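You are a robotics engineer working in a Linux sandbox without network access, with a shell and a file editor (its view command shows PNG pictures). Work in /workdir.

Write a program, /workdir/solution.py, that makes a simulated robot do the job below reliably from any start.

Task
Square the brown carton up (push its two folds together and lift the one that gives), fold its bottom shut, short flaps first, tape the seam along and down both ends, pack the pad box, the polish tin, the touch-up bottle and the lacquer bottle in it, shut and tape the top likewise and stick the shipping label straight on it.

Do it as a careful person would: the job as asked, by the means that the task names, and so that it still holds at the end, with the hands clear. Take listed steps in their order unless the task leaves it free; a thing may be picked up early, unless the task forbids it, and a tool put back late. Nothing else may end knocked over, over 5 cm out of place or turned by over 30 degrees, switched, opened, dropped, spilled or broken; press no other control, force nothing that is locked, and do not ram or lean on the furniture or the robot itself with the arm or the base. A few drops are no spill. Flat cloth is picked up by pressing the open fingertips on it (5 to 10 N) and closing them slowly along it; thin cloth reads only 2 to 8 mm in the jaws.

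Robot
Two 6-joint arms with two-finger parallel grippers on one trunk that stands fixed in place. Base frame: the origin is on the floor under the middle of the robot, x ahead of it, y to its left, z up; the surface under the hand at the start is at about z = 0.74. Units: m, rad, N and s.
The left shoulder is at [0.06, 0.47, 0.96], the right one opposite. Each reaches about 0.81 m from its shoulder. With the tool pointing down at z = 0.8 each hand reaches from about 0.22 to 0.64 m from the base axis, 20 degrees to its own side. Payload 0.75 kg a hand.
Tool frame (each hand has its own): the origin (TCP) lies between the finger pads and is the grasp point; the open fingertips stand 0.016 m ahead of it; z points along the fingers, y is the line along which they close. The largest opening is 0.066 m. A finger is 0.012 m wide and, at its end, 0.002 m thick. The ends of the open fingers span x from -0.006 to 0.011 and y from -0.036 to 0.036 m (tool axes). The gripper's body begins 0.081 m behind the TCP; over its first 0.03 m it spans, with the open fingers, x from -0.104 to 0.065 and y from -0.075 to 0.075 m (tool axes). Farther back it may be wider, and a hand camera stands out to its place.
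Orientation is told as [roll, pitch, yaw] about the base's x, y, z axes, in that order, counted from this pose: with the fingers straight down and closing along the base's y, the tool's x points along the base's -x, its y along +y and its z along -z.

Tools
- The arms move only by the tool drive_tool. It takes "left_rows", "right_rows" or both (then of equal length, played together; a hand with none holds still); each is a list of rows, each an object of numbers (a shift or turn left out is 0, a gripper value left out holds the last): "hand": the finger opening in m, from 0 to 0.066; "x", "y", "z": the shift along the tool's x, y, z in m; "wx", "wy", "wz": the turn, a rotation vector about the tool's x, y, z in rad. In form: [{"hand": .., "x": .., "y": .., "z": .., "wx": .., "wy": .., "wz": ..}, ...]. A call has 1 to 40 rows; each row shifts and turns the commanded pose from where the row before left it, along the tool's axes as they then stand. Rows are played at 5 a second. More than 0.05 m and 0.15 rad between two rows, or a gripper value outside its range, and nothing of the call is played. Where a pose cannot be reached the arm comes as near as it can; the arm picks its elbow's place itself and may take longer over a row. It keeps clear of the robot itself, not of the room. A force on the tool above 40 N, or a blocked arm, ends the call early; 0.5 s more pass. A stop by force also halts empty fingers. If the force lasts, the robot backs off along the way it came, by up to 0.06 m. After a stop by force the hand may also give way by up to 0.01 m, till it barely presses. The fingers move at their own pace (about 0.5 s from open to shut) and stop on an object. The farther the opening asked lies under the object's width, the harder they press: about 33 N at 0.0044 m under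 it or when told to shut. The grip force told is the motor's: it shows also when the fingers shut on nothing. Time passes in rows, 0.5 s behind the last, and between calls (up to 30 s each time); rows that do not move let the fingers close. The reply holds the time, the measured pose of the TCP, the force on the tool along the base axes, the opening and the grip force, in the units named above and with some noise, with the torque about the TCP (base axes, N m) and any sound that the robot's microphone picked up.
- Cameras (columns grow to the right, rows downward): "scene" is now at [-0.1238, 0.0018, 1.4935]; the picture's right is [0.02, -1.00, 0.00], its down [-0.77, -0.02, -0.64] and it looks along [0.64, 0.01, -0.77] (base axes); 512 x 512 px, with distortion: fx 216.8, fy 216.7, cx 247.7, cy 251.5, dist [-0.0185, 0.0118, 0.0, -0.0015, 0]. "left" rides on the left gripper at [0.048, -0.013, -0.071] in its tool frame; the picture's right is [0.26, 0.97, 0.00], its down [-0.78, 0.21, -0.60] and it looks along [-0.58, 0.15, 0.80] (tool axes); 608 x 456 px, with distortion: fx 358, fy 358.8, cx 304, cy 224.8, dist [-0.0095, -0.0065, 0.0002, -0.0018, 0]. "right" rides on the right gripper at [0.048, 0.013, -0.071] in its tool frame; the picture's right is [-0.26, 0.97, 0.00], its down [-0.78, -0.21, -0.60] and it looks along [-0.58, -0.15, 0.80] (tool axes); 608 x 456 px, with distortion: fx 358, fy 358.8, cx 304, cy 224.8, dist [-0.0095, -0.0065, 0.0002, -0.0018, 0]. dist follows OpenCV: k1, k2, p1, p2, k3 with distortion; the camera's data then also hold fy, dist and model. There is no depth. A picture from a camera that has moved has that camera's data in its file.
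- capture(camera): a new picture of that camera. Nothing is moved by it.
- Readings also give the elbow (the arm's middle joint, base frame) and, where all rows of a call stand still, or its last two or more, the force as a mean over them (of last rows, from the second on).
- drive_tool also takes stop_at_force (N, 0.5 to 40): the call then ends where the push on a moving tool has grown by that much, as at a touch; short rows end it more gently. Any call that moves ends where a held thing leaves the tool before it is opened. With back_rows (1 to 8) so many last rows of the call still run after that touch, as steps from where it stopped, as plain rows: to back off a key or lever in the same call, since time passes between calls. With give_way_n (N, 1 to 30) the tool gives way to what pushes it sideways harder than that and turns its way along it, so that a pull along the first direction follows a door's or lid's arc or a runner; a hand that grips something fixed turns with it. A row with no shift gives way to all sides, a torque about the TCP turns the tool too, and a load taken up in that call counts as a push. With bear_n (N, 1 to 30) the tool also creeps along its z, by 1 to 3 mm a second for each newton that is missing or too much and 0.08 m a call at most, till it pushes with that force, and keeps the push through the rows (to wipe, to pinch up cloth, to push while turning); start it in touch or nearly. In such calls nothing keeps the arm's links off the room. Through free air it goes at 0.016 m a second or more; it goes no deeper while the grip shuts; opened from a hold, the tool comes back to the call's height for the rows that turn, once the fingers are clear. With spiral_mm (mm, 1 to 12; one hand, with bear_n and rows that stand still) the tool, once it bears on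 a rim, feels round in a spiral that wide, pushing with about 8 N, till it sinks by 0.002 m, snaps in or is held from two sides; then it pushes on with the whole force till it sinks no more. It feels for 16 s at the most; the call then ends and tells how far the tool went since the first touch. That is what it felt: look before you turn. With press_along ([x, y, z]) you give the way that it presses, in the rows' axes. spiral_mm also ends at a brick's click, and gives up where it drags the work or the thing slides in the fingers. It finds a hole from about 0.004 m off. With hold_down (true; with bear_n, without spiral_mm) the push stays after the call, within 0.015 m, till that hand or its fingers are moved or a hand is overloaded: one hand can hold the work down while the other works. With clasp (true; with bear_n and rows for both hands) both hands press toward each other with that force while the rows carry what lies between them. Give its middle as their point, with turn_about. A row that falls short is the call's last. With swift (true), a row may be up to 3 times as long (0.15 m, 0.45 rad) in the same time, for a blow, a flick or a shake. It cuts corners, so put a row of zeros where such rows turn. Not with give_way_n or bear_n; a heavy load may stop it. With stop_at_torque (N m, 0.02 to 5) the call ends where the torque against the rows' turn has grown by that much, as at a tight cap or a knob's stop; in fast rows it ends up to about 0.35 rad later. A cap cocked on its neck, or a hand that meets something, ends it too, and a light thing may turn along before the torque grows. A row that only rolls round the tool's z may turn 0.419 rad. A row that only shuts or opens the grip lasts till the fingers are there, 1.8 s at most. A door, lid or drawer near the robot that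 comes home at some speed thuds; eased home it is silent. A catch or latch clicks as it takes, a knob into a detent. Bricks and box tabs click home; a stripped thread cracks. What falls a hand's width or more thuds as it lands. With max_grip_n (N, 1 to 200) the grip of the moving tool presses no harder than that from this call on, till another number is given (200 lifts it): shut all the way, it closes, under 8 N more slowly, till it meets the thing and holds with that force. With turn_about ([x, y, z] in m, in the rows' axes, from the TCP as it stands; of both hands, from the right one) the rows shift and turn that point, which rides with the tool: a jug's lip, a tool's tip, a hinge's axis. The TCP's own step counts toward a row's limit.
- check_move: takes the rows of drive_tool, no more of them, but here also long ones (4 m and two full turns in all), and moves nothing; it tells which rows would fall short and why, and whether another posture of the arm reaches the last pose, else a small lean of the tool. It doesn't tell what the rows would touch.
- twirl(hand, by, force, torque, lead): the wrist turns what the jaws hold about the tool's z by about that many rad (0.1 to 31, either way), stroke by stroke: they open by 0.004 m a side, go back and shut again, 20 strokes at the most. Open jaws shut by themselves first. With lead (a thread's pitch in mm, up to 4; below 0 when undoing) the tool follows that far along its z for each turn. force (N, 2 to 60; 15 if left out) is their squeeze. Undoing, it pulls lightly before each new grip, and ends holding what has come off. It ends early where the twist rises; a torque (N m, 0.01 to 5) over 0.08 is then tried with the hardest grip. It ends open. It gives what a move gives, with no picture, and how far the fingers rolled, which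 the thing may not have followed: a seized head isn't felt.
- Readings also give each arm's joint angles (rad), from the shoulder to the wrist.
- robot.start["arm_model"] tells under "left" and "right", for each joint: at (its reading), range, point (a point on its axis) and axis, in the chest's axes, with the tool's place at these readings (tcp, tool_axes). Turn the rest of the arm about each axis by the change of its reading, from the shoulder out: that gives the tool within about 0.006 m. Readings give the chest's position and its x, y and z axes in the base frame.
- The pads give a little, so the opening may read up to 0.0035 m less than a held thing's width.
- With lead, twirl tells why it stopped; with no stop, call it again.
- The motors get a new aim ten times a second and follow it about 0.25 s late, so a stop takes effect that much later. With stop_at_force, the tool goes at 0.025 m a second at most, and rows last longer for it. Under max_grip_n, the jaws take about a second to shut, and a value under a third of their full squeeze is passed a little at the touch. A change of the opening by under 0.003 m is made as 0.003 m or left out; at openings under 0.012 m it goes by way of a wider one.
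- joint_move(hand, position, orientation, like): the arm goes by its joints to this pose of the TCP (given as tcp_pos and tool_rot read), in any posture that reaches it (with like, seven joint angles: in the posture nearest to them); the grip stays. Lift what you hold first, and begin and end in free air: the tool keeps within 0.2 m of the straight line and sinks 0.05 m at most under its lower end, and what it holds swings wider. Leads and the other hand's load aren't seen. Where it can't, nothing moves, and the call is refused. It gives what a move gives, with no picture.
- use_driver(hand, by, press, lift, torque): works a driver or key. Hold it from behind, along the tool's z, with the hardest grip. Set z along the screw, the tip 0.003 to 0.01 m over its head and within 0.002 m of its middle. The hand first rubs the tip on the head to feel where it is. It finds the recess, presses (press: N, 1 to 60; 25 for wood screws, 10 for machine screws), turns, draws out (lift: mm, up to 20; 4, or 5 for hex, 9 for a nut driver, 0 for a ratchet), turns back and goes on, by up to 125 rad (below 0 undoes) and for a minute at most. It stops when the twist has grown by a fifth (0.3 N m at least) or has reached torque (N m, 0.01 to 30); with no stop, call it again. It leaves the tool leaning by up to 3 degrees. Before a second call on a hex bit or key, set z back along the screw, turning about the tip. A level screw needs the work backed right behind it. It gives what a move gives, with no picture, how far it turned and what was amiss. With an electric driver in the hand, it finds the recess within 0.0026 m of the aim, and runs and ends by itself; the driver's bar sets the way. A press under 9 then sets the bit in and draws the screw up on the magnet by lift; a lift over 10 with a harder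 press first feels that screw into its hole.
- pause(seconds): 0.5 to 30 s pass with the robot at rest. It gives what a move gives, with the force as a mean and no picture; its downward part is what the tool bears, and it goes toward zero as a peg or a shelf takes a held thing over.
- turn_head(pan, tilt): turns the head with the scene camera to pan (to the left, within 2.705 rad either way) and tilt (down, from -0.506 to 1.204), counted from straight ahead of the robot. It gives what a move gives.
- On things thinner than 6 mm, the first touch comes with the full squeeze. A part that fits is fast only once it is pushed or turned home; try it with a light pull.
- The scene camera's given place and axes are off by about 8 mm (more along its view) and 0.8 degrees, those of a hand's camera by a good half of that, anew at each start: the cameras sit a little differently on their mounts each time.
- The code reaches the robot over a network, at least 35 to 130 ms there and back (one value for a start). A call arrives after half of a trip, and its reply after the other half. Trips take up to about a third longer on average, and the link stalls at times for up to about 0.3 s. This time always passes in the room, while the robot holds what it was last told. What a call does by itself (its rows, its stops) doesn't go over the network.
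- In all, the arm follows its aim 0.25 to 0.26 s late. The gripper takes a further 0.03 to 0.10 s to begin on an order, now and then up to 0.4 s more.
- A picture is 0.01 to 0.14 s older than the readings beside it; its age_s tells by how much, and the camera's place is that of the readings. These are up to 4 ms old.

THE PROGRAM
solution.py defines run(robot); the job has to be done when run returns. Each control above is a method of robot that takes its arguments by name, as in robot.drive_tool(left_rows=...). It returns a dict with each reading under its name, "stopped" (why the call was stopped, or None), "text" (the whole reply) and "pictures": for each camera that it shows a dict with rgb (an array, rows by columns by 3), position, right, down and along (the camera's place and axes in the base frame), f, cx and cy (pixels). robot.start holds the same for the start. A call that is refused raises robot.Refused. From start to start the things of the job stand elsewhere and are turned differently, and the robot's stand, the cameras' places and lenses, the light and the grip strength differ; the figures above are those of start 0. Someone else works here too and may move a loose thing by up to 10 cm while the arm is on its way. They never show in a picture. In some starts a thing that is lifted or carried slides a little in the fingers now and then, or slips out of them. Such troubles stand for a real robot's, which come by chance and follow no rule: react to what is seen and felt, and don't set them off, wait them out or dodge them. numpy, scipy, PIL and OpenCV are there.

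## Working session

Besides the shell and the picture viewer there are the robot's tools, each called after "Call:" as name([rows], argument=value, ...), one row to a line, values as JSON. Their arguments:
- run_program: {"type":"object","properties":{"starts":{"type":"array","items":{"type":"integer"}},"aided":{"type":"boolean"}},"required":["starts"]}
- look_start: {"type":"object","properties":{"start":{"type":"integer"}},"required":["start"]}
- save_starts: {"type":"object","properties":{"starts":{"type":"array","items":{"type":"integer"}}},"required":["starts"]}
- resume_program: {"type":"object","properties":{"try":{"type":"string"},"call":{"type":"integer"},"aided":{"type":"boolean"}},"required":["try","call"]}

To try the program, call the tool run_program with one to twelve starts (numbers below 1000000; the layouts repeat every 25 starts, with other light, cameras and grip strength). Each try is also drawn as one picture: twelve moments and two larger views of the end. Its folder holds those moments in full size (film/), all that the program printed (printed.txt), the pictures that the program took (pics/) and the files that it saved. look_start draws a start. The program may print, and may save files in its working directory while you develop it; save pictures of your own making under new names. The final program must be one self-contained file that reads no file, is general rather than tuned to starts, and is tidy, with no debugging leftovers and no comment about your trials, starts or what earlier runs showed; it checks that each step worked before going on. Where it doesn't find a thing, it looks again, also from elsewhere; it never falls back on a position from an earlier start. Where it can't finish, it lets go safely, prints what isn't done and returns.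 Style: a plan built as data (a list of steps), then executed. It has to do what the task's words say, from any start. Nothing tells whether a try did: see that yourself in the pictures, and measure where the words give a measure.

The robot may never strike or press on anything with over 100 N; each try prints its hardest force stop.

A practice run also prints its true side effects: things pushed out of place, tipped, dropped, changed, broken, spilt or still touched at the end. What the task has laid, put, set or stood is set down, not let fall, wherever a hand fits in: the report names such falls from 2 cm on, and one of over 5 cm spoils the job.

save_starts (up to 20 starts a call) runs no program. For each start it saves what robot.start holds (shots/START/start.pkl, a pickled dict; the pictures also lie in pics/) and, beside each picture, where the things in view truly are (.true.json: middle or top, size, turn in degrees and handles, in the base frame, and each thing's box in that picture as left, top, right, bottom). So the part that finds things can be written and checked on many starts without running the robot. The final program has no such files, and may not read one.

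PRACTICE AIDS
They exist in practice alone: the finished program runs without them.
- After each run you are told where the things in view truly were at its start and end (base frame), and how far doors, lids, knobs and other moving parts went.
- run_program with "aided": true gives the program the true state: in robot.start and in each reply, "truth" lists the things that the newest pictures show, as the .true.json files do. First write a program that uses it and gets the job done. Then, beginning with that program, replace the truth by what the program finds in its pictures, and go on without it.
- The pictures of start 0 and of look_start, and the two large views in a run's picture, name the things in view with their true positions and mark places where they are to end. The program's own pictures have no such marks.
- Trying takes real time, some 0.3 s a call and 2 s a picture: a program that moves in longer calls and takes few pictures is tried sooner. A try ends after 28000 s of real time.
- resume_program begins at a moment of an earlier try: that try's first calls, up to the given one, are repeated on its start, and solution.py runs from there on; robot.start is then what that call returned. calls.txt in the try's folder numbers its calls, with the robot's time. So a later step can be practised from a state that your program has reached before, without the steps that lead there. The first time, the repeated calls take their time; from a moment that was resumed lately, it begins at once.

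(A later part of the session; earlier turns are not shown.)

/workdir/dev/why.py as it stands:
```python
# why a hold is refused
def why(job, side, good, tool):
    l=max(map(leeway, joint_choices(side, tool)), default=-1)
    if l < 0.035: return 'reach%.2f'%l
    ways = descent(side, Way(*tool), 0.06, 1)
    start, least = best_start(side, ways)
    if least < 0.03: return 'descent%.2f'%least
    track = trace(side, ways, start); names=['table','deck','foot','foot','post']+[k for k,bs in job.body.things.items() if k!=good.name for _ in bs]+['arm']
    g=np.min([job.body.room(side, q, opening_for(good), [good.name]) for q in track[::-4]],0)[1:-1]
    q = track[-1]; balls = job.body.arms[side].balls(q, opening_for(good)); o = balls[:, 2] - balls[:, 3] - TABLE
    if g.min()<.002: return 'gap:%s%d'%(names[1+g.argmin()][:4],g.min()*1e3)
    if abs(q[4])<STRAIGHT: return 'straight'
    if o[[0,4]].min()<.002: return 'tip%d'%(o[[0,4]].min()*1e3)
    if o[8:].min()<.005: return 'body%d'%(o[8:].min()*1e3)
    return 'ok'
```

Call:
run_program(starts=[26,32,31,37,39,42,45,47], aided=true)

```text
start 26: the program ran to its end; ended at 327 s after 204 calls; force stops 0; side effects: none; picture: runs/086_start26/film.png
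truly, at the start (base frame, m): pad box middle [0.604, 0.056, 0.754], turned 46.0 degrees; brown carton inside top [0.318, 0.145, 0.813], turned -90.0 degrees; polish tin middle [0.437, -0.235, 0.753], turned 12.0 degrees; touch-up bottle middle [0.598, -0.302, 0.777], turned -30.0 degrees; lacquer bottle middle [0.612, -0.198, 0.777], turned -174.0 degrees; shipping label middle [0.576, 0.24, 0.815], turned -90.0 degrees; brown carton left wall middle [0.363, 0.175, 0.748], turned to 2.0 degrees (shut 90.0, open 0.0); brown carton left top flap middle [0.445, 0.175, 0.748], turned to 0.0 degrees (shut 90.0, open 0.0); red tape gun middle [0.406, 0.384, 0.769], turned 2.0 degrees; brown carton front top flap middle [0.449, 0.145, 0.742], turned to 0.0 degrees (shut 90.0, open 0.0); brown carton left bottom flap middle [0.28, 0.175, 0.748], turned to 0.0 degrees (shut 90.0, open 0.0); brown carton front bottom flap middle [0.277, 0.145, 0.742], turned to 0.0 degrees (shut 90.0, open 0.0); label feeder middle [0.614, 0.24, 0.777], turned -90.0 degrees; brown carton right wall middle [0.363, -0.025, 0.744], turned to 2.0 degrees (shut 90.0, open 0.0); brown carton back wall middle [0.363, 0.005, 0.751], turned to 178.0 degrees (shut 90.0, open 0.0); brown carton back bottom flap middle [0.277, 0.005, 0.751], turned to 0.0 degrees (shut 90.0, open 0.0)
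truly, at the end (base frame, m): pad box middle [0.604, 0.056, 0.754], turned 46.0 degrees; brown carton inside top [0.318, 0.145, 0.813], turned -90.0 degrees; polish tin middle [0.545, -0.504, 0.753], turned -20.0 degrees; touch-up bottle middle [0.526, -0.615, 0.777], turned -60.0 degrees; lacquer bottle middle [0.48, -0.72, 0.777], turned 127.0 degrees; shipping label middle [0.576, 0.24, 0.815], turned -90.0 degrees; red tape gun middle [0.406, 0.384, 0.769], turned 2.0 degrees; brown carton left bottom flap middle [0.28, 0.175, 0.748], turned to 0.0 degrees (shut 90.0, open 0.0); brown carton left wall middle [0.363, 0.175, 0.748], turned to 2.0 degrees (shut 90.0, open 0.0); brown carton front bottom flap middle [0.277, 0.145, 0.742], turned to 0.0 degrees (shut 90.0, open 0.0); brown carton left top flap middle [0.445, 0.175, 0.748], turned to 0.0 degrees (shut 90.0, open 0.0); brown carton front top flap middle [0.449, 0.145, 0.742], turned to 0.0 degrees (shut 90.0, open 0.0)
truly, parts that move: brown carton left wall turns from 90 (shut) to 0 (open) degrees: 2 at the start, 2 to 2 on the way, 2 at the end; brown carton left top flap turns from 90 (shut) to 0 (open) degrees: 0 at the start, 0 to 0 on the way, 0 at the end; brown carton front top flap turns from 90 (shut) to 0 (open) degrees: 0 at the start, 0 to 0 on the way, 0 at the end; brown carton left bottom flap turns from 90 (shut) to 0 (open) degrees: 0 at the start, 0 to 0 on the way, 0 at the end; brown carton front bottom flap turns from 90 (shut) to 0 (open) degrees: 0 at the start, 0 to 0 on the way, 0 at the end; brown carton right wall turns from 90 (shut) to 0 (open) degrees: 2 at the start, 2 to 2 on the way, 2 at the end; brown carton back wall turns from 90 (shut) to 0 (open) degrees: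 178 at the start, 178 to 178 on the way, 178 at the end; brown carton back bottom flap turns from 90 (shut) to 0 (open) degrees: 0 at the start, 0 to 0 on the way, 0 at the end
Trying to set the goods aside: the pad box is out of reach.
Trying to set the goods aside: the pad box is out of reach.
Trying to set the goods aside: the pad box is out of reach.
Trying to set the goods aside: the pad box is out of reach.
Trying to set the goods aside: the pad box is out of reach.
Not done: set the goods aside

start 32: the program ran to its end; ended at 456 s after 262 calls; force stops 0; side effects: none; picture: runs/086_start32/film.png
truly, at the start (base frame, m): pad box middle [0.614, -0.124, 0.754], turned 127.0 degrees; brown carton inside top [0.23, 0.119, 0.813], turned -59.0 degrees; polish tin middle [0.425, -0.23, 0.753], turned 91.0 degrees; touch-up bottle middle [0.42, -0.126, 0.777], turned 38.0 degrees; lacquer bottle middle [0.625, 0.095, 0.777], turned -42.0 degrees; shipping label middle [0.523, 0.243, 0.815], turned -67.0 degrees; brown carton left top flap middle [0.325, 0.21, 0.748], turned to 0.0 degrees (shut 90.0, open 0.0); brown carton front top flap middle [0.343, 0.186, 0.742], turned to 0.0 degrees (shut 90.0, open 0.0); brown carton left wall middle [0.254, 0.168, 0.748], turned to 2.0 degrees (shut 90.0, open 0.0); brown carton back top flap middle [0.414, 0.065, 0.751], turned to 0.0 degrees (shut 90.0, open 0.0); label feeder middle [0.558, 0.258, 0.777], turned -67.0 degrees; brown carton back wall middle [0.34, 0.021, 0.751], turned to 178.0 degrees (shut 90.0, open 0.0); brown carton left bottom flap middle [0.183, 0.126, 0.748], turned to 0.0 degrees (shut 90.0, open 0.0); brown carton back bottom flap middle [0.266, -0.022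, 0.751], turned to 0.0 degrees (shut 90.0, open 0.0); red tape gun middle [0.408, 0.432, 0.769], turned 6.0 degrees
truly, at the end (base frame, m): pad box middle [0.507, -0.71, 0.754], turned 144.0 degrees; brown carton inside top [0.23, 0.119, 0.813], turned -59.0 degrees; polish tin middle [0.564, -0.494, 0.753], turned 58.0 degrees; touch-up bottle middle [0.546, -0.602, 0.777], turned -35.0 degrees; lacquer bottle middle [0.443, -0.802, 0.777], turned -160.0 degrees; shipping label middle [0.523, 0.243, 0.815], turned -67.0 degrees; red tape gun middle [0.408, 0.432, 0.769], turned 6.0 degrees; brown carton left top flap middle [0.325, 0.21, 0.748], turned to 0.0 degrees (shut 90.0, open 0.0); brown carton front top flap middle [0.343, 0.186, 0.742], turned to 0.0 degrees (shut 90.0, open 0.0); brown carton left wall middle [0.254, 0.168, 0.748], turned to 2.0 degrees (shut 90.0, open 0.0); label feeder middle [0.558, 0.258, 0.777], turned -67.0 degrees; brown carton left bottom flap middle [0.183, 0.126, 0.748], turned to 0.0 degrees (shut 90.0, open 0.0)
truly, parts that move: brown carton left top flap turns from 90 (shut) to 0 (open) degrees: 0 at the start, 0 to 0 on the way, 0 at the end; brown carton front top flap turns from 90 (shut) to 0 (open) degrees: 0 at the start, 0 to 0 on the way, 0 at the end; brown carton left wall turns from 90 (shut) to 0 (open) degrees: 2 at the start, 2 to 2 on the way, 2 at the end; brown carton back top flap turns from 90 (shut) to 0 (open) degrees: 0 at the start, 0 to 0 on the way, 0 at the end; brown carton back wall turns from 90 (shut) to 0 (open) degrees: 178 at the start, 178 to 178 on the way, 178 at the end; brown carton left bottom flap turns from 90 (shut) to 0 (open) degrees: 0 at the start, 0 to 0 on the way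, 0 at the end; brown carton back bottom flap turns from 90 (shut) to 0 (open) degrees: 0 at the start, 0 to 0 on the way, 0 at the end; brown carton front bottom flap turns from 90 (shut) to 0 (open) degrees: 0 at the start, 0 to 0 on the way, 0 at the end
Trying to set the goods aside: the pad box is not where it was.
done

start 31: the program ran to its end; ended at 451 s after 257 calls; force stops 0; side effects: none; picture: runs/086_start31/film.png
truly, at the start (base frame, m): pad box middle [0.577, -0.075, 0.754], turned -78.0 degrees; brown carton inside top [0.252, 0.062, 0.813], turned -77.0 degrees; polish tin middle [0.518, -0.169, 0.753], turned 170.0 degrees; touch-up bottle middle [0.585, -0.263, 0.777], turned -125.0 degrees; lacquer bottle middle [0.496, -0.049, 0.777], turned -3.0 degrees; shipping label middle [0.537, 0.104, 0.815], turned -78.0 degrees; brown carton back wall middle [0.328, -0.063, 0.751], turned to 178.0 degrees (shut 90.0, open 0.0); brown carton back bottom flap middle [0.244, -0.083, 0.751], turned to 0.0 degrees (shut 90.0, open 0.0); brown carton left wall middle [0.288, 0.102, 0.748], turned to 2.0 degrees (shut 90.0, open 0.0); brown carton left top flap middle [0.369, 0.121, 0.748], turned to 0.0 degrees (shut 90.0, open 0.0); brown carton back top flap middle [0.412, -0.043, 0.751], turned to 0.0 degrees (shut 90.0, open 0.0); brown carton front top flap middle [0.379, 0.093, 0.742], turned to 0.0 degrees (shut 90.0, open 0.0); brown carton left bottom flap middle [0.208, 0.083, 0.748], turned to 0.0 degrees (shut 90.0, open 0.0); label feeder middle [0.574, 0.111, 0.777], turned -78.0 degrees; red tape gun middle [0.522, 0.345, 0.769], turned -5.0 degrees
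truly, at the end (base frame, m): pad box middle [0.496, -0.707, 0.754], turned 152.0 degrees; brown carton inside top [0.252, 0.062, 0.813], turned -77.0 degrees; polish tin middle [0.557, -0.493, 0.753], turned 152.0 degrees; touch-up bottle middle [0.432, -0.802, 0.777], turned 125.0 degrees; lacquer bottle middle [0.538, -0.602, 0.777], turned -64.0 degrees; shipping label middle [0.537, 0.104, 0.815], turned -78.0 degrees; red tape gun middle [0.522, 0.345, 0.769], turned -5.0 degrees; brown carton left top flap middle [0.369, 0.121, 0.748], turned to 0.0 degrees (shut 90.0, open 0.0); brown carton left wall middle [0.288, 0.102, 0.748], turned to 2.0 degrees (shut 90.0, open 0.0)
truly, parts that move: brown carton back wall turns from 90 (shut) to 0 (open) degrees: 178 at the start, 178 to 178 on the way, 178 at the end; brown carton back bottom flap turns from 90 (shut) to 0 (open) degrees: 0 at the start, 0 to 0 on the way, 0 at the end; brown carton left wall turns from 90 (shut) to 0 (open) degrees: 2 at the start, 2 to 2 on the way, 2 at the end; brown carton left top flap turns from 90 (shut) to 0 (open) degrees: 0 at the start, 0 to 0 on the way, 0 at the end; brown carton back top flap turns from 90 (shut) to 0 (open) degrees: 0 at the start, 0 to 0 on the way, 0 at the end; brown carton front top flap turns from 90 (shut) to 0 (open) degrees: 0 at the start, 0 to 0 on the way, 0 at the end; brown carton left bottom flap turns from 90 (shut) to 0 (open) degrees: 0 at the start, 0 to 0 on the way, 0 at the end; brown carton front bottom flap turns from 90 (shut) to 0 (open) degrees: 0 at the start, 0 to 0 on the way, 0 at the end
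done

start 37: the program ran to its end; ended at 393 s after 226 calls; force stops 0; side effects: none; picture: runs/086_start37/film.png
truly, at the start (base frame, m): pad box middle [0.559, -0.085, 0.754], turned 87.0 degrees; brown carton inside top [0.286, 0.036, 0.813], turned -86.0 degrees; polish tin middle [0.44, -0.283, 0.753], turned 48.0 degrees; touch-up bottle middle [0.603, -0.197, 0.777], turned -89.0 degrees; lacquer bottle middle [0.538, -0.288, 0.777], turned -31.0 degrees; shipping label middle [0.618, 0.186, 0.815], turned -90.0 degrees; brown carton left wall middle [0.329, 0.069, 0.748], turned to 2.0 degrees (shut 90.0, open 0.0); brown carton left top flap middle [0.411, 0.074, 0.748], turned to 0.0 degrees (shut 90.0, open 0.0); brown carton left bottom flap middle [0.247, 0.064, 0.748], turned to 0.0 degrees (shut 90.0, open 0.0); brown carton front top flap middle [0.417, 0.044, 0.742], turned to 0.0 degrees (shut 90.0, open 0.0); brown carton front bottom flap middle [0.245, 0.033, 0.742], turned to 0.0 degrees (shut 90.0, open 0.0); red tape gun middle [0.424, 0.304, 0.769], turned 4.0 degrees; brown carton back wall middle [0.34, -0.101, 0.751], turned to 178.0 degrees (shut 90.0, open 0.0); brown carton back top flap middle [0.426, -0.096, 0.751], turned to 0.0 degrees (shut 90.0, open 0.0); brown carton back bottom flap middle [0.253, -0.106, 0.751], turned to 0.0 degrees (shut 90.0, open 0.0); label feeder middle [0.656, 0.186, 0.777], turned -90.0 degrees
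truly, at the end (base frame, m): pad box middle [0.427, -0.81, 0.754], turned -42.0 degrees; brown carton inside top [0.286, 0.036, 0.813], turned -86.0 degrees; polish tin middle [0.554, -0.502, 0.753], turned 30.0 degrees; touch-up bottle middle [0.492, -0.717, 0.777], turned -149.0 degrees; lacquer bottle middle [0.539, -0.616, 0.777], turned 73.0 degrees; shipping label middle [0.618, 0.186, 0.815], turned -90.0 degrees; red tape gun middle [0.424, 0.304, 0.769], turned 4.0 degrees
truly, parts that move: brown carton left wall turns from 90 (shut) to 0 (open) degrees: 2 at the start, 2 to 2 on the way, 2 at the end; brown carton left top flap turns from 90 (shut) to 0 (open) degrees: 0 at the start, 0 to 0 on the way, 0 at the end; brown carton left bottom flap turns from 90 (shut) to 0 (open) degrees: 0 at the start, 0 to 0 on the way, 0 at the end; brown carton front top flap turns from 90 (shut) to 0 (open) degrees: 0 at the start, 0 to 0 on the way, 0 at the end; brown carton front bottom flap turns from 90 (shut) to 0 (open) degrees: 0 at the start, 0 to 0 on the way, 0 at the end; brown carton back wall turns from 90 (shut) to 0 (open) degrees: 178 at the start, 178 to 178 on the way, 178 at the end; brown carton back top flap turns from 90 (shut) to 0 (open) degrees: 0 at the start, 0 to 0 on the way, 0 at the end; brown carton back bottom flap turns from 90 (shut) to 0 (open) degrees: 0 at the start, 0 to 0 on the way, 0 at the end
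done

start 39: the program ran to its end; ended at 407 s after 240 calls; force stops 0; side effects: none; picture: runs/086_start39/film.png
truly, at the start (base frame, m): brown carton middle [0.363, 0.095, 0.742], turned -90.0 degrees; pad box middle [0.493, -0.342, 0.754], turned 94.0 degrees; brown carton inside top [0.318, 0.095, 0.813], turned -90.0 degrees; polish tin middle [0.573, -0.108, 0.753], turned 43.0 degrees; touch-up bottle middle [0.609, -0.276, 0.777], turned -2.0 degrees; lacquer bottle middle [0.422, -0.246, 0.777], turned 0.0 degrees; shipping label middle [0.576, 0.19, 0.815], turned -90.0 degrees; brown carton right wall middle [0.363, -0.075, 0.744], turned to 2.0 degrees (shut 90.0, open 0.0); brown carton back wall middle [0.363, -0.045, 0.751], turned to 178.0 degrees (shut 90.0, open 0.0); brown carton right top flap middle [0.445, -0.075, 0.744], turned to -0.0 degrees (shut 90.0, open 0.0); brown carton left bottom flap middle [0.281, 0.125, 0.748], turned to 0.0 degrees (shut 90.0, open 0.0); brown carton back top flap middle [0.449, -0.045, 0.751], turned to 0.0 degrees (shut 90.0, open 0.0); brown carton back bottom flap middle [0.277, -0.045, 0.751], turned to 0.0 degrees (shut 90.0, open 0.0); brown carton front bottom flap middle [0.277, 0.095, 0.742], turned to 0.0 degrees (shut 90.0, open 0.0); brown carton left wall middle [0.363, 0.125, 0.748], turned to 2.0 degrees (shut 90.0, open 0.0); brown carton left top flap middle [0.445, 0.125, 0.748], turned to 0.0 degrees (shut 90.0, open 0.0)
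truly, at the end (base frame, m): pad box middle [0.543, -0.612, 0.754], turned -36.0 degrees; brown carton inside top [0.318, 0.095, 0.813], turned -90.0 degrees; polish tin middle [0.429, -0.808, 0.753], turned -29.0 degrees; touch-up bottle middle [0.497, -0.717, 0.777], turned -46.0 degrees; lacquer bottle middle [0.558, -0.5, 0.777], turned -53.0 degrees; shipping label middle [0.576, 0.19, 0.815], turned -90.0 degrees; red tape gun middle [0.406, 0.334, 0.769], turned 2.0 degrees; brown carton left bottom flap middle [0.281, 0.125, 0.748], turned to 0.0 degrees (shut 90.0, open 0.0); brown carton left wall middle [0.363, 0.125, 0.748], turned to 2.0 degrees (shut 90.0, open 0.0)
truly, parts that move: brown carton right wall turns from 90 (shut) to 0 (open) degrees: 2 at the start, 2 to 2 on the way, 2 at the end; brown carton back wall turns from 90 (shut) to 0 (open) degrees: 178 at the start, 178 to 178 on the way, 178 at the end; brown carton right top flap turns from 90 (shut) to 0 (open) degrees: -0 at the start, -0 to -0 on the way, -0 at the end; brown carton left bottom flap turns from 90 (shut) to 0 (open) degrees: 0 at the start, 0 to 0 on the way, 0 at the end; brown carton back top flap turns from 90 (shut) to 0 (open) degrees: 0 at the start, 0 to 0 on the way, 0 at the end; brown carton back bottom flap turns from 90 (shut) to 0 (open) degrees: 0 at the start, 0 to 0 on the way, 0 at the end; brown carton front bottom flap turns from 90 (shut) to 0 (open) degrees: 0 at the start, 0 to 0 on the way, 0 at the end; brown carton left wall turns from 90 (shut) to 0 (open) degrees: 2 at the start, 2 to 2 on the way, 2 at the end
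done

start 42: the program ran to its end; ended at 499 s after 298 calls; force stops 0; side effects: none; picture: runs/086_start42/film.png
truly, at the start (base frame, m): pad box middle [0.615, 0.037, 0.754], turned -83.0 degrees; brown carton inside top [0.318, 0.145, 0.813], turned -90.0 degrees; polish tin middle [0.463, -0.139, 0.753], turned 115.0 degrees; touch-up bottle middle [0.607, -0.197, 0.777], turned 51.0 degrees; lacquer bottle middle [0.525, 0.122, 0.777], turned -103.0 degrees; shipping label middle [0.576, 0.24, 0.815], turned -90.0 degrees; red tape gun middle [0.406, 0.384, 0.769], turned 2.0 degrees; brown carton left top flap middle [0.445, 0.175, 0.748], turned to 0.0 degrees (shut 90.0, open 0.0); label feeder middle [0.614, 0.24, 0.777], turned -90.0 degrees; brown carton left wall middle [0.363, 0.175, 0.748], turned to 2.0 degrees (shut 90.0, open 0.0); brown carton front top flap middle [0.449, 0.145, 0.742], turned to 0.0 degrees (shut 90.0, open 0.0); brown carton left bottom flap middle [0.28, 0.175, 0.748], turned to 0.0 degrees (shut 90.0, open 0.0); brown carton back bottom flap middle [0.277, 0.005, 0.751], turned to 0.0 degrees (shut 90.0, open 0.0); brown carton back wall middle [0.363, 0.005, 0.751], turned to 178.0 degrees (shut 90.0, open 0.0); brown carton front bottom flap middle [0.277, 0.145, 0.742], turned to 0.0 degrees (shut 90.0, open 0.0); brown carton back top flap middle [0.449, 0.005, 0.751], turned to 0.0 degrees (shut 90.0, open 0.0)
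truly, at the end (base frame, m): pad box middle [0.509, -0.712, 0.754], turned 132.0 degrees; brown carton inside top [0.318, 0.145, 0.813], turned -90.0 degrees; polish tin middle [0.567, -0.493, 0.753], turned 21.0 degrees; touch-up bottle middle [0.443, -0.801, 0.777], turned -74.0 degrees; lacquer bottle middle [0.547, -0.604, 0.777], turned -165.0 degrees; shipping label middle [0.576, 0.24, 0.815], turned -90.0 degrees; red tape gun middle [0.406, 0.384, 0.769], turned 2.0 degrees; brown carton left bottom flap middle [0.281, 0.175, 0.748], turned to 0.0 degrees (shut 90.0, open 0.0); brown carton left wall middle [0.363, 0.175, 0.748], turned to 2.0 degrees (shut 90.0, open 0.0); brown carton front bottom flap middle [0.277, 0.145, 0.742], turned to 0.0 degrees (shut 90.0, open 0.0); brown carton left top flap middle [0.446, 0.175, 0.748], turned to 0.0 degrees (shut 90.0, open 0.0); brown carton front top flap middle [0.449, 0.145, 0.742], turned to 0.0 degrees (shut 90.0, open 0.0)
truly, parts that move: brown carton left top flap turns from 90 (shut) to 0 (open) degrees: 0 at the start, 0 to 0 on the way, 0 at the end; brown carton left wall turns from 90 (shut) to 0 (open) degrees: 2 at the start, 2 to 2 on the way, 2 at the end; brown carton front top flap turns from 90 (shut) to 0 (open) degrees: 0 at the start, 0 to 0 on the way, 0 at the end; brown carton left bottom flap turns from 90 (shut) to 0 (open) degrees: 0 at the start, 0 to 0 on the way, 0 at the end; brown carton back bottom flap turns from 90 (shut) to 0 (open) degrees: 0 at the start, 0 to 0 on the way, 0 at the end; brown carton back wall turns from 90 (shut) to 0 (open) degrees: 178 at the start, 178 to 178 on the way, 178 at the end; brown carton front bottom flap turns from 90 (shut) to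 0 (open) degrees: 0 at the start, 0 to 0 on the way, 0 at the end; brown carton back top flap turns from 90 (shut) to 0 (open) degrees: 0 at the start, 0 to 0 on the way, 0 at the end
Trying to set the goods aside: a hand fell short.
done

start 45: the program ran to its end; ended at 405 s after 226 calls; force stops 0; side effects: none; picture: runs/086_start45/film.png
truly, at the start (base frame, m): brown carton middle [0.348, 0.066, 0.742], turned -105.0 degrees; pad box middle [0.548, -0.104, 0.754], turned -172.0 degrees; brown carton inside top [0.305, 0.078, 0.813], turned -105.0 degrees; polish tin middle [0.479, -0.303, 0.753], turned 114.0 degrees; touch-up bottle middle [0.511, 0.033, 0.777], turned 138.0 degrees; lacquer bottle middle [0.511, -0.182, 0.777], turned -91.0 degrees; shipping label middle [0.55, 0.231, 0.815], turned -91.0 degrees; brown carton back wall middle [0.312, -0.069, 0.751], turned to 178.0 degrees (shut 90.0, open 0.0); brown carton back bottom flap middle [0.229, -0.047, 0.751], turned to 0.0 degrees (shut 90.0, open 0.0); brown carton left bottom flap middle [0.276, 0.116, 0.748], turned to 0.0 degrees (shut 90.0, open 0.0); brown carton front bottom flap middle [0.264, 0.088, 0.742], turned to 0.0 degrees (shut 90.0, open 0.0); brown carton left wall middle [0.356, 0.096, 0.748], turned to 2.0 degrees (shut 90.0, open 0.0); brown carton back top flap middle [0.396, -0.091, 0.751], turned to 0.0 degrees (shut 90.0, open 0.0); brown carton left top flap middle [0.435, 0.075, 0.748], turned to 0.0 degrees (shut 90.0, open 0.0); brown carton front top flap middle [0.431, 0.044, 0.742], turned to 0.0 degrees (shut 90.0, open 0.0); label feeder middle [0.588, 0.23, 0.777], turned -91.0 degrees
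truly, at the end (base frame, m): pad box middle [0.497, -0.718, 0.754], turned 171.0 degrees; brown carton inside top [0.305, 0.078, 0.813], turned -105.0 degrees; polish tin middle [0.563, -0.502, 0.753], turned 95.0 degrees; touch-up bottle middle [0.433, -0.814, 0.777], turned 51.0 degrees; lacquer bottle middle [0.539, -0.614, 0.777], turned -136.0 degrees; shipping label middle [0.55, 0.231, 0.815], turned -91.0 degrees; red tape gun middle [0.431, 0.381, 0.769], turned -1.0 degrees; brown carton left bottom flap middle [0.276, 0.116, 0.748], turned to 0.0 degrees (shut 90.0, open 0.0); brown carton left wall middle [0.356, 0.096, 0.748], turned to 2.0 degrees (shut 90.0, open 0.0)
truly, parts that move: brown carton back wall turns from 90 (shut) to 0 (open) degrees: 178 at the start, 178 to 178 on the way, 178 at the end; brown carton back bottom flap turns from 90 (shut) to 0 (open) degrees: 0 at the start, 0 to 0 on the way, 0 at the end; brown carton left bottom flap turns from 90 (shut) to 0 (open) degrees: 0 at the start, 0 to 0 on the way, 0 at the end; brown carton front bottom flap turns from 90 (shut) to 0 (open) degrees: 0 at the start, 0 to 0 on the way, 0 at the end; brown carton left wall turns from 90 (shut) to 0 (open) degrees: 2 at the start, 2 to 2 on the way, 2 at the end; brown carton back top flap turns from 90 (shut) to 0 (open) degrees: 0 at the start, 0 to 0 on the way, 0 at the end; brown carton left top flap turns from 90 (shut) to 0 (open) degrees: 0 at the start, 0 to 0 on the way, 0 at the end; brown carton front top flap turns from 90 (shut) to 0 (open) degrees: 0 at the start, 0 to 0 on the way, 0 at the end
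done

start 47: the program ran to its end; ended at 426 s after 241 calls; force stops 0; side effects: none; picture: runs/086_start47/film.png
truly, at the start (base frame, m): brown carton middle [0.363, 0.045, 0.742], turned -90.0 degrees; pad box middle [0.514, -0.321, 0.754], turned 171.0 degrees; brown carton inside top [0.318, 0.045, 0.813], turned -90.0 degrees; polish tin middle [0.651, -0.152, 0.753], turned -68.0 degrees; touch-up bottle middle [0.423, -0.222, 0.777], turned -90.0 degrees; lacquer bottle middle [0.536, -0.017, 0.777], turned 153.0 degrees; shipping label middle [0.576, 0.14, 0.815], turned -90.0 degrees; brown carton left wall middle [0.363, 0.075, 0.748], turned to 2.0 degrees (shut 90.0, open 0.0); brown carton left bottom flap middle [0.281, 0.075, 0.748], turned to 0.0 degrees (shut 90.0, open 0.0); brown carton front bottom flap middle [0.277, 0.045, 0.742], turned to 0.0 degrees (shut 90.0, open 0.0); brown carton left top flap middle [0.445, 0.075, 0.748], turned to 0.0 degrees (shut 90.0, open 0.0); brown carton front top flap middle [0.449, 0.045, 0.742], turned to 0.0 degrees (shut 90.0, open 0.0); brown carton back bottom flap middle [0.277, -0.095, 0.751], turned to 0.0 degrees (shut 90.0, open 0.0); red tape gun middle [0.407, 0.284, 0.769], turned 2.0 degrees; brown carton back wall middle [0.363, -0.095, 0.751], turned to 178.0 degrees (shut 90.0, open 0.0); brown carton back top flap middle [0.449, -0.095, 0.751], turned to 0.0 degrees (shut 90.0, open 0.0)
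truly, at the end (base frame, m): brown carton middle [0.363, 0.045, 0.742], turned -90.0 degrees; pad box middle [0.545, -0.608, 0.754], turned 163.0 degrees; brown carton inside top [0.318, 0.045, 0.813], turned -90.0 degrees; polish tin middle [0.439, -0.806, 0.753], turned -110.0 degrees; touch-up bottle middle [0.563, -0.496, 0.777], turned -58.0 degrees; lacquer bottle middle [0.497, -0.712, 0.777], turned 79.0 degrees; shipping label middle [0.576, 0.14, 0.815], turned -90.0 degrees; red tape gun middle [0.407, 0.284, 0.769], turned 2.0 degrees
truly, parts that move: brown carton left wall turns from 90 (shut) to 0 (open) degrees: 2 at the start, 2 to 2 on the way, 2 at the end; brown carton left bottom flap turns from 90 (shut) to 0 (open) degrees: 0 at the start, 0 to 0 on the way, 0 at the end; brown carton front bottom flap turns from 90 (shut) to 0 (open) degrees: 0 at the start, 0 to 0 on the way, 0 at the end; brown carton left top flap turns from 90 (shut) to 0 (open) degrees: 0 at the start, 0 to 0 on the way, 0 at the end; brown carton front top flap turns from 90 (shut) to 0 (open) degrees: 0 at the start, 0 to 0 on the way, 0 at the end; brown carton back bottom flap turns from 90 (shut) to 0 (open) degrees: 0 at the start, 0 to 0 on the way, 0 at the end; brown carton back wall turns from 90 (shut) to 0 (open) degrees: 178 at the start, 178 to 178 on the way, 178 at the end; brown carton back top flap turns from 90 (shut) to 0 (open) degrees: 0 at the start, 0 to 0 on the way, 0 at the end
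done
```

```bash
cd /workdir && for s in 26 32 31 37 39 42 45 47; do echo "== $s"; sed -n '/## set the goods/,$p' runs/086_start$s/log.txt | grep -vE "confirm<(carry|pick_good) .* sup .* err|FAIL check|LET GO|inspect<locate .* None" | cut -c1-170 | uniq | head -18; done
```

```text
== 26
## set the goods aside #126 c40 t=195
   KNOCK touch-up bottle -131.62217035201
   MOVED #127-128 touch-up_bottle [0.598, -0.302, 0.777] -30.0 -> [0.571, -0.332, 0.777] -29.0 tilt 0 knock<aside<action
   #130 c40 knock wait lw=2 | miss (-1 1 1) (1 -1 6) op (66 66) 
   meas #137 c42 inspect<locate touch-up bottle sup 0.69 seen 196 (580 -324 740) y0 err (9 8 0) y0.0 tilt 0
   carry polish tin right lean 9 (446 -228 740) -> (559 -496 740)
   carry touch-up bottle right lean 9 (580 -324 740) -> (541 -608 740)
   carry lacquer bottle right lean 9 (620 -189 740) -> (497 -712 740)
   FAIL #194 c48 the pad box is out of reach @ aside>set_goods_aside>move_toward_parking
   FAIL #196 c48 the pad box is out of reach @ aside>set_goods_aside>move_toward_parking
   FAIL #198 c48 the pad box is out of reach @ aside>set_goods_aside>move_toward_parking
   FAIL #200 c48 the pad box is out of reach @ aside>set_goods_aside>move_toward_parking
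   FAIL #202 c48 the pad box is out of reach @ aside>set_goods_aside>move_toward_parking
== 32
## set the goods aside #126 c40 t=208
   KNOCK touch-up bottle 13.695305552244296
   MOVED #127-128 touch-up_bottle [0.42, -0.126, 0.777] 38.0 -> [0.447, -0.11, 0.755] 114.0 tilt 90 knock<aside<action
   #130 c40 knock wait lw=2 | miss (-3 1 0) (1 -1 4) op (66 66) 
   hunt #142 c44 touch-up bottle (411 -124) y24 (440 541) y-24 (722 189) y-120 | true (447 -110 739) y114
   meas #148 c46 inspect<locate touch-up bottle sup 0.58 seen 181 (410 -126 755) y23 err (-37 -16 16) y0.0 tilt 90
   carry polish tin right lean 9 (420 -230 740) -> (559 -496 740)
   carry touch-up bottle right lean 70 (410 -126 755) -> (541 -608 740)
   carry pad box right lean 30 (609 -127 740) -> (497 -712 740)
   FAIL #213 c52 the pad box is not where it was @ aside>set_goods_aside>move_toward_parking>carry>carry>confirm
   meas #221 c54 inspect<locate pad box sup 0.81 seen 128 (497 -711 740) y143 err (-10 -1 0) y-0.0 tilt 0
   carry lacquer bottle left lean 29 (622 92 740) -> (344 49 752)
   carry lacquer bottle right lean 9 (343 49 752) -> (432 -805 740)
## end #262 c58 t=455
== 31
## set the goods aside #124 c40 t=207
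   KNOCK touch-up bottle 76.16561400667436
   MOVED #125-126 touch-up_bottle [0.585, -0.263, 0.777] -125.0 -> [0.598, -0.232, 0.755] 158.0 tilt 90 knock<aside<action
   #128 c40 knock wait lw=2 | miss (1 -1 0) (-1 1 5) op (66 66) 
   hunt #140 c44 touch-up bottle (586 -268) y72 | true (598 -232 737) y158
   meas #146 c46 inspect<locate touch-up bottle sup 0.45 seen 179 (583 -268 755) y67 err (-15 -36 18) y0.0 tilt 90
   carry polish tin right lean 9 (518 -171 740) -> (559 -496 740)
   carry lacquer bottle right lean 9 (496 -53 740) -> (541 -608 740)
   carry pad box right lean 30 (577 -78 740) -> (497 -712 740)
   carry touch-up bottle right lean 90 (583 -268 755) -> (469 -806 755)
   carry touch-up bottle right lean 70 (471 -807 755) -> (432 -805 740)
## end #257 c56 t=450
== 37
## set the goods aside #124 c40 t=199
   KNOCK lacquer bottle -132.41447684883536
   MOVED #125-126 lacquer_bottle [0.538, -0.288, 0.777] -31.0 -> [0.518, -0.319, 0.755] -35.0 tilt 90 knock<aside<action
   #128 c40 knock wait lw=2 | miss (1 -2 0) (0 -1 4) op (66 66) 
   hunt #140 c44 lacquer bottle (536 -282) y-120 (439 -279) y0 (406 -253) y48 | true (518 -319 740) y-35
   meas #146 c46 inspect<locate lacquer bottle sup 0.63 seen 184 (541 -283 755) y-124 err (23 36 15) y0.0 tilt 90
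   carry polish tin right lean 9 (443 -277 740) -> (559 -496 740)
   carry lacquer bottle right lean 70 (541 -283 755) -> (541 -608 740)
   carry touch-up bottle right lean 9 (606 -191 740) -> (497 -712 740)
   carry pad box right lean 19 (562 -79 740) -> (432 -805 740)
## end #226 c54 t=393
== 39
## set the goods aside #125 c40 t=199
   KNOCK lacquer bottle 64.643802547557
   MOVED #126-127 lacquer_bottle [0.422, -0.246, 0.777] 0.0 -> [0.437, -0.216, 0.755] -26.0 tilt 90 knock<aside<action
   #129 c40 knock wait lw=2 | miss (1 -2 1) (-1 1 2) op (66 66) 
   hunt #141 c44 lacquer bottle (419 -243) y59 (586 293) y96 (441 -212) y72 | true (437 -216 735) y-26
   meas #147 c46 inspect<locate lacquer bottle sup 0.54 seen 183 (422 -244 755) y64 err (-15 -28 20) y0.0 tilt 90
   carry lacquer bottle right lean 70 (422 -244 755) -> (559 -496 740)
   carry pad box right lean 0 (494 -338 740) -> (541 -608 740)
   carry touch-up bottle right lean 9 (610 -272 740) -> (497 -712 740)
   carry polish tin right lean 19 (575 -104 740) -> (432 -805 740)
## end #240 c54 t=406
== 42
## set the goods aside #127 c40 t=207
   KNOCK touch-up bottle 76.47314782324364
   MOVED #128-129 touch-up_bottle [0.607, -0.197, 0.777] 51.0 -> [0.62, -0.166, 0.755] -20.0 tilt 90 knock<aside<action
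   #131 c40 knock wait lw=2 | miss (-2 1 0) (0 1 7) op (66 66) 
   hunt #143 c44 touch-up bottle (601 -204) y72 | true (620 -166 737) y-20
   meas #149 c46 inspect<locate touch-up bottle sup 0.55 seen 180 (601 -204 755) y68 err (-19 -38 18) y0.0 tilt 90
   carry polish tin right lean 9 (457 -141 740) -> (559 -496 740)
   carry lacquer bottle right lean 54 (521 119 740) -> (541 -608 740)
   carry pad box left lean 30 (610 33 740) -> (378 23 752)
   > #201 left hand out of reach, approached as far as the arm can: row 5 (row 5: joint 2 at its end (1 is at the shoulder); short by 0.004 m and 0.0 rad) | pick_good<car
   FAIL #201 c51 a hand fell short @ aside>set_goods_aside>move_toward_parking>carry>carry>pick_good
   carry pad box left lean 30 (612 30 740) -> (378 23 752)
   carry pad box right lean 0 (385 22 752) -> (497 -712 740)
   carry touch-up bottle right lean 100 (601 -204 755) -> (469 -806 755)
   carry touch-up bottle right lean 70 (469 -810 755) -> (432 -805 740)
## end #298 c59 t=498
== 45
## set the goods aside #129 c40 t=232
   KNOCK lacquer bottle -4.9174407858108085
   MOVED #130-131 lacquer_bottle [0.511, -0.182, 0.777] -91.0 -> [0.52, -0.183, 0.777] -90.0 tilt 0 knock<aside<action
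   #133 c40 knock wait lw=2 | miss (-2 0 -1) (1 0 4) op (66 66) 
   meas #139 c42 inspect<locate lacquer bottle sup 0.76 seen 176 (523 -177 740) y0 err (3 6 0) y0.0 tilt 0
   carry polish tin right lean 9 (481 -296 740) -> (559 -496 740)
   carry lacquer bottle right lean 9 (523 -177 740) -> (541 -608 740)
   carry pad box right lean 9 (552 -97 740) -> (497 -712 740)
   carry touch-up bottle right lean 29 (515 39 740) -> (432 -805 740)
## end #226 c50 t=405
== 47
## set the goods aside #128 c40 t=218
   KNOCK touch-up bottle -90.13987228166677
   MOVED #129-130 touch-up_bottle [0.423, -0.222, 0.777] -90.0 -> [0.441, -0.254, 0.755] -148.0 tilt 90 knock<aside<action
   #132 c40 knock wait lw=2 c(363 45 742) y-90 t0 | miss (-3 0 1) (0 -1 1) op (66 66) 
   hunt #144 c44 touch-up bottle (411 -228) y-48 (439 -262) y119 (420 390) y-12 | true (441 -254 735) y-148
   meas #150 c46 inspect<locate touch-up bottle sup 0.56 seen 185 (419 -223 755) y-57 err (-22 31 20) y0.0 tilt 90
   carry touch-up bottle right lean 70 (419 -223 755) -> (559 -496 740)
   carry pad box right lean 0 (513 -319 740) -> (541 -608 740)
   carry lacquer bottle right lean 19 (534 -16 740) -> (497 -712 740)
   carry polish tin right lean 29 (649 -150 740) -> (432 -805 740)
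## end #241 c54 t=425
```

```bash
cd /workdir && rm -rf src_086 && cp -r src src_086 && grep -nE "posture\(|joint_choices\(|joints_near\(|trace\(|best_start\(|arm_balls\(|misreading|as_read|as_true|true_joints|descent\(|\.errors\b" src/*.py dev/hook.py dev/sim.py dev/stress.py dev/why.py dev/vo.py dev/off.py | cut -c1-190; sed -n '/class Fake/,$p' dev/off.py
```

```text
src/a_base.py:173:def posture(side, q):
src/a_base.py:185:def joint_choices(side, tool):
src/a_base.py:202:def joints_near(side, tool, q):
src/a_base.py:203:    return min(joint_choices(side, tool), key=lambda choice: np.abs(choice - q).max(), default=None)
src/a_base.py:211:def trace(side, tools, q):
src/a_base.py:215:        before, q = q, joints_near(side, tool, q)
src/a_base.py:222:def best_start(side, tools):
src/a_base.py:225:    for q in joint_choices(side, tools[0]):
src/a_base.py:226:        track = trace(side, tools, q)
src/a_base.py:235:def misreading(side, read):
src/a_base.py:240:    _, _, wrist, pivots, axes = posture(side, read)
src/a_base.py:269:def arm_balls(side, q, on_hand):
src/a_base.py:271:    tool, elbow, wrist, _, _ = posture(side, q)
src/b_drive.py:41:        self.errors = np.zeros(9)       # of its readings
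src/b_drive.py:49:        self.q = self.true_joints(reply)
src/b_drive.py:61:        fine = joints_near(self.side, self.read_tool(reply), rough)
src/b_drive.py:64:    def as_true(self, read):
src/b_drive.py:65:        return read + misreading(self.side, read) @ self.errors
src/b_drive.py:67:    def as_read(self, q):
src/b_drive.py:68:        read = q - self.errors[:6]
src/b_drive.py:70:            read = q - misreading(self.side, read) @ self.errors
src/b_drive.py:73:    def true_joints(self, reply):
src/b_drive.py:74:        return self.as_true(self.read_joints(reply))
src/b_drive.py:78:        return Way(*posture(self.side, self.q).tool)
src/b_drive.py:82:        return arm_balls(self.side, self.q if q is None else q, on_hand)
src/b_drive.py:86:        now = posture(self.side, q)
src/b_drive.py:94:        self.aim = posture(self.side, self.as_read(q) + lead).tool
src/b_drive.py:113:        return posture(side, self.arms[side].true_joints(self.reply)).tool
src/b_drive.py:168:            joints = trace(side, track, self.arms[side].q)
src/b_drive.py:181:                joints[side] = trace(side, ways, joints[side][-1])
src/b_drive.py:216:                lack = arm.q - arm.true_joints(self.reply)
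src/b_drive.py:239:        ends = [(self.room(side, q, opening), posture(side, q).tool.p) for q in (start, goal)]
src/b_drive.py:243:                place = posture(side, q).tool.p
src/b_drive.py:250:            tool = posture(side, q).tool
src/b_drive.py:252:            found = joints_near(side, Frame(moved + self.random.normal(0, spread, 3), tool.R), q)
src/b_drive.py:274:                   like=np.insert(arm.as_read(q), 2, 0).tolist())
src/b_drive.py:285:        goal, _ = best_start(side, ways)
src/b_drive.py:290:            tools = [posture(side, q).tool for q in np.linspace(a, b, 11)]
src/c_see.py:34:            self.joints[camera] = joints_near(camera, self.given * self.mount.inverse, self.joints[camera])
src/c_see.py:35:        self.misreadings = {side: misreading(side, q) for side, q in self.joints.items()}
src/c_see.py:37:        self.align(eyes.errors)
src/c_see.py:40:        return self.joints[side] + self.misreadings[side] @ errors[6:]
src/c_see.py:46:        return nudged(posture(self.camera, self.joints_with(self.camera, errors)).tool * self.mount, errors[:6])
src/c_see.py:58:            balls = arm_balls(side, self.joints_with(side, errors[side]), on_hand)
src/c_see.py:232:            errors = np.concatenate([outline.errors(views[number], trial_corners, trial_frames[number]) / tolerance
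src/c_see.py:281:        self.errors = {'scene': np.zeros(6), 'left': np.zeros(15), 'right': np.zeros(15)}
src/c_see.py:300:        values = np.r_[ZERO, self.errors['scene'], self.errors['left'], self.errors['right']]
src/c_see.py:308:        self.errors = errors_in(values)
src/c_see.py:310:            read, arm.errors = arm.as_read(arm.q), self.errors[side][6:]
src/c_see.py:311:            arm.q = arm.as_true(read)
src/c_see.py:319:        q, least = best_start(side, [tool])
src/c_see.py:324:        self.body.travel({side: [Way(*posture(side, q).tool, None if self.body.arms[side].load.balls.size else WIDE)]
src/e_box.py:49:        start, least = best_start(arm.side, ways)
src/e_box.py:50:        gaps = [gaps_to_blocks(arm.balls(q), FIXTURES[1:2])[0] for q in trace(arm.side, ways, start)[::4]] if least > 0 else [0]
src/e_box.py:112:        return all(trace(side, ways_through(side, clasp_way, keys), arm.q) for side, arm in job.body.arms.items())
src/g_goods.py:30:def descent(side, way, height, slant=0.0):
src/g_goods.py:36:        return max(map(leeway, joint_choices(side, tool)), default=-1)
src/g_goods.py:53:    if max(map(leeway, joint_choices(side, tool)), default=-1) < 0.035:
src/g_goods.py:55:    ways = descent(side, Way(*tool), 0.06, 1)
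src/g_goods.py:56:    start, least = best_start(side, ways)
src/g_goods.py:59:    track = trace(side, ways, start)
src/g_goods.py:124:        if (gaps_to_blocks(np.r_[middle + push * length, 0.03][None], others).min() > 0 and best_start(side, ways)[1] > 0.03
src/g_goods.py:132:    ways = descent(side, Way(*(job.places[good.name] * hold)), 0.06, 1)
src/g_goods.py:134:    ways = descent(side, Way(*(confirm(job, good, side) * hold)), 0.06, 1)
src/g_goods.py:146:    body.follow({side: descent(side, ways[-1], 0.05)[-2::-1]})
src/g_goods.py:152:    ways = descent(side, raised(Way(*(frame * hold)), 0.002), height)
src/g_goods.py:163:    body.follow({side: descent(side, ways[-1], height, slant)[-2::-1]})
src/g_goods.py:180:    body, down = job.body, descent(side, ways[0], 0.06, 1)
src/g_goods.py:186:    body.follow({side: down[1:] + ways[1:] + descent(side, ways[-3], 0.06)[::-1]})
src/g_goods.py:247:    body.travel({'right': descent('right', Way(*(goal * hold)), 0.197)}, step=0.025)
src/h_label.py:25:        start, least = best_start('left', ways)
src/h_label.py:27:                                for q in trace('left', ways, start)[::6]):
dev/hook.py:174:            aim = joints_near(s, a.aim, a.as_read(a.q))
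dev/hook.py:175:            if aim is not None: LAGS.append(dict(n=self.robot.n, side=s, who=caller(2, 2), aim=aim, read=a.read_joints(reply), q=a.as_read(a.q), slack=a.slack.copy(), trim=a.
dev/sim.py:46:                    if VERB and g<LIM: print(key,fn,i,L,round(g*1e3),posture(s,tracks[s][min(i,len(tracks[s])-1)][0]).tool.p)
dev/why.py:3:    l=max(map(leeway, joint_choices(side, tool)), default=-1)
dev/why.py:5:    ways = descent(side, Way(*tool), 0.06, 1)
dev/why.py:6:    start, least = best_start(side, ways)
dev/why.py:8:    track = trace(side, ways, start); names=['table','deck','foot','foot','post']+[k for k,bs in job.body.things.items() if k!=good.name for _ in bs]+['arm']
dev/vo.py:35:    o=Outline(v,shape,v.frame,4); c=corners_of(shape); u=v.project(o.points(c)); vis=np.isfinite(v.sample(o.colours,u[:,None])[:,0]); o.match(v,u,r); m=v.project(o.points(c)); r
dev/vo.py:50:    for v in vs: v.align(e.errors)
dev/off.py:20:                s.T[h]=s.T[h]*Frame(d,turn(w)); q=joints_near(h,s.T[h],s.q[h])
dev/off.py:26:        s.T[hand]=Frame(vec(*position),Rotation.from_euler('xyz',orientation).as_matrix()@HAND_DOWN); s.q[hand]=joints_near(hand,s.T[hand],np.delete(like,2)); s.t+=1; return s.
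class Fake:
    class Refused(Exception): pass
    def __init__(s,start):
        s.start=start; s.r={k:v for k,v in start.items() if k!='pictures'}; s.t=0; s.held={}
        s.T={h:Arm.read_tool(type('a',(),{'side':h}),start) for h in SIDES}; s.q={h:np.delete(vec(*start[h+'_joint angles']),2) for h in SIDES}
    def rep(s):
        r=dict(s.r); r['stopped']=None; r['text']=''; r['time']=s.t
        for h in SIDES:
            r[h+'_tcp_pos']=s.T[h].p.tolist(); r[h+'_tool_rot']=Rotation.from_matrix(s.T[h].R@HAND_DOWN).as_euler('xyz').tolist(); r[h+'_joint angles']=np.insert(s.q[h],2,0).tolist()
        return r
    def drive_tool(s,left_rows=(),right_rows=(),**k):
        for h,rows in (('left',left_rows),('right',right_rows)):
            assert len(rows)<=40
            for r in rows:
                d=vec(*[r.get(a,0) for a in 'xyz']); w=vec(*[r.get('w'+a,0) for a in 'xyz']); assert norm(d)<=.05 and norm(w)<=.15
                s.T[h]=s.T[h]*Frame(d,turn(w)); q=joints_near(h,s.T[h],s.q[h])
                if q is None: print('FAKE out of reach',h)
                else: s.q[h]=q
                if 'hand' in r: s.r[h+'_opening']=max(r['hand'],s.held.get(h,0))
        s.t+=max(len(left_rows),len(right_rows))/5+.6; return s.rep()
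    def joint_move(s,hand,position,orientation,like):
        s.T[hand]=Frame(vec(*position),Rotation.from_euler('xyz',orientation).as_matrix()@HAND_DOWN); s.q[hand]=joints_near(hand,s.T[hand],np.delete(like,2)); s.t+=1; return s.rep()
    def pause(s,seconds): s.t+=seconds; return s.rep()
    def turn_head(s,pan,tilt): return s.rep()
    def capture(s,camera): return {'pictures':{camera:None}}
def startof(n): return pickle.load(open('/workdir/shots/%d/start.pkl'%n,'rb'))
```

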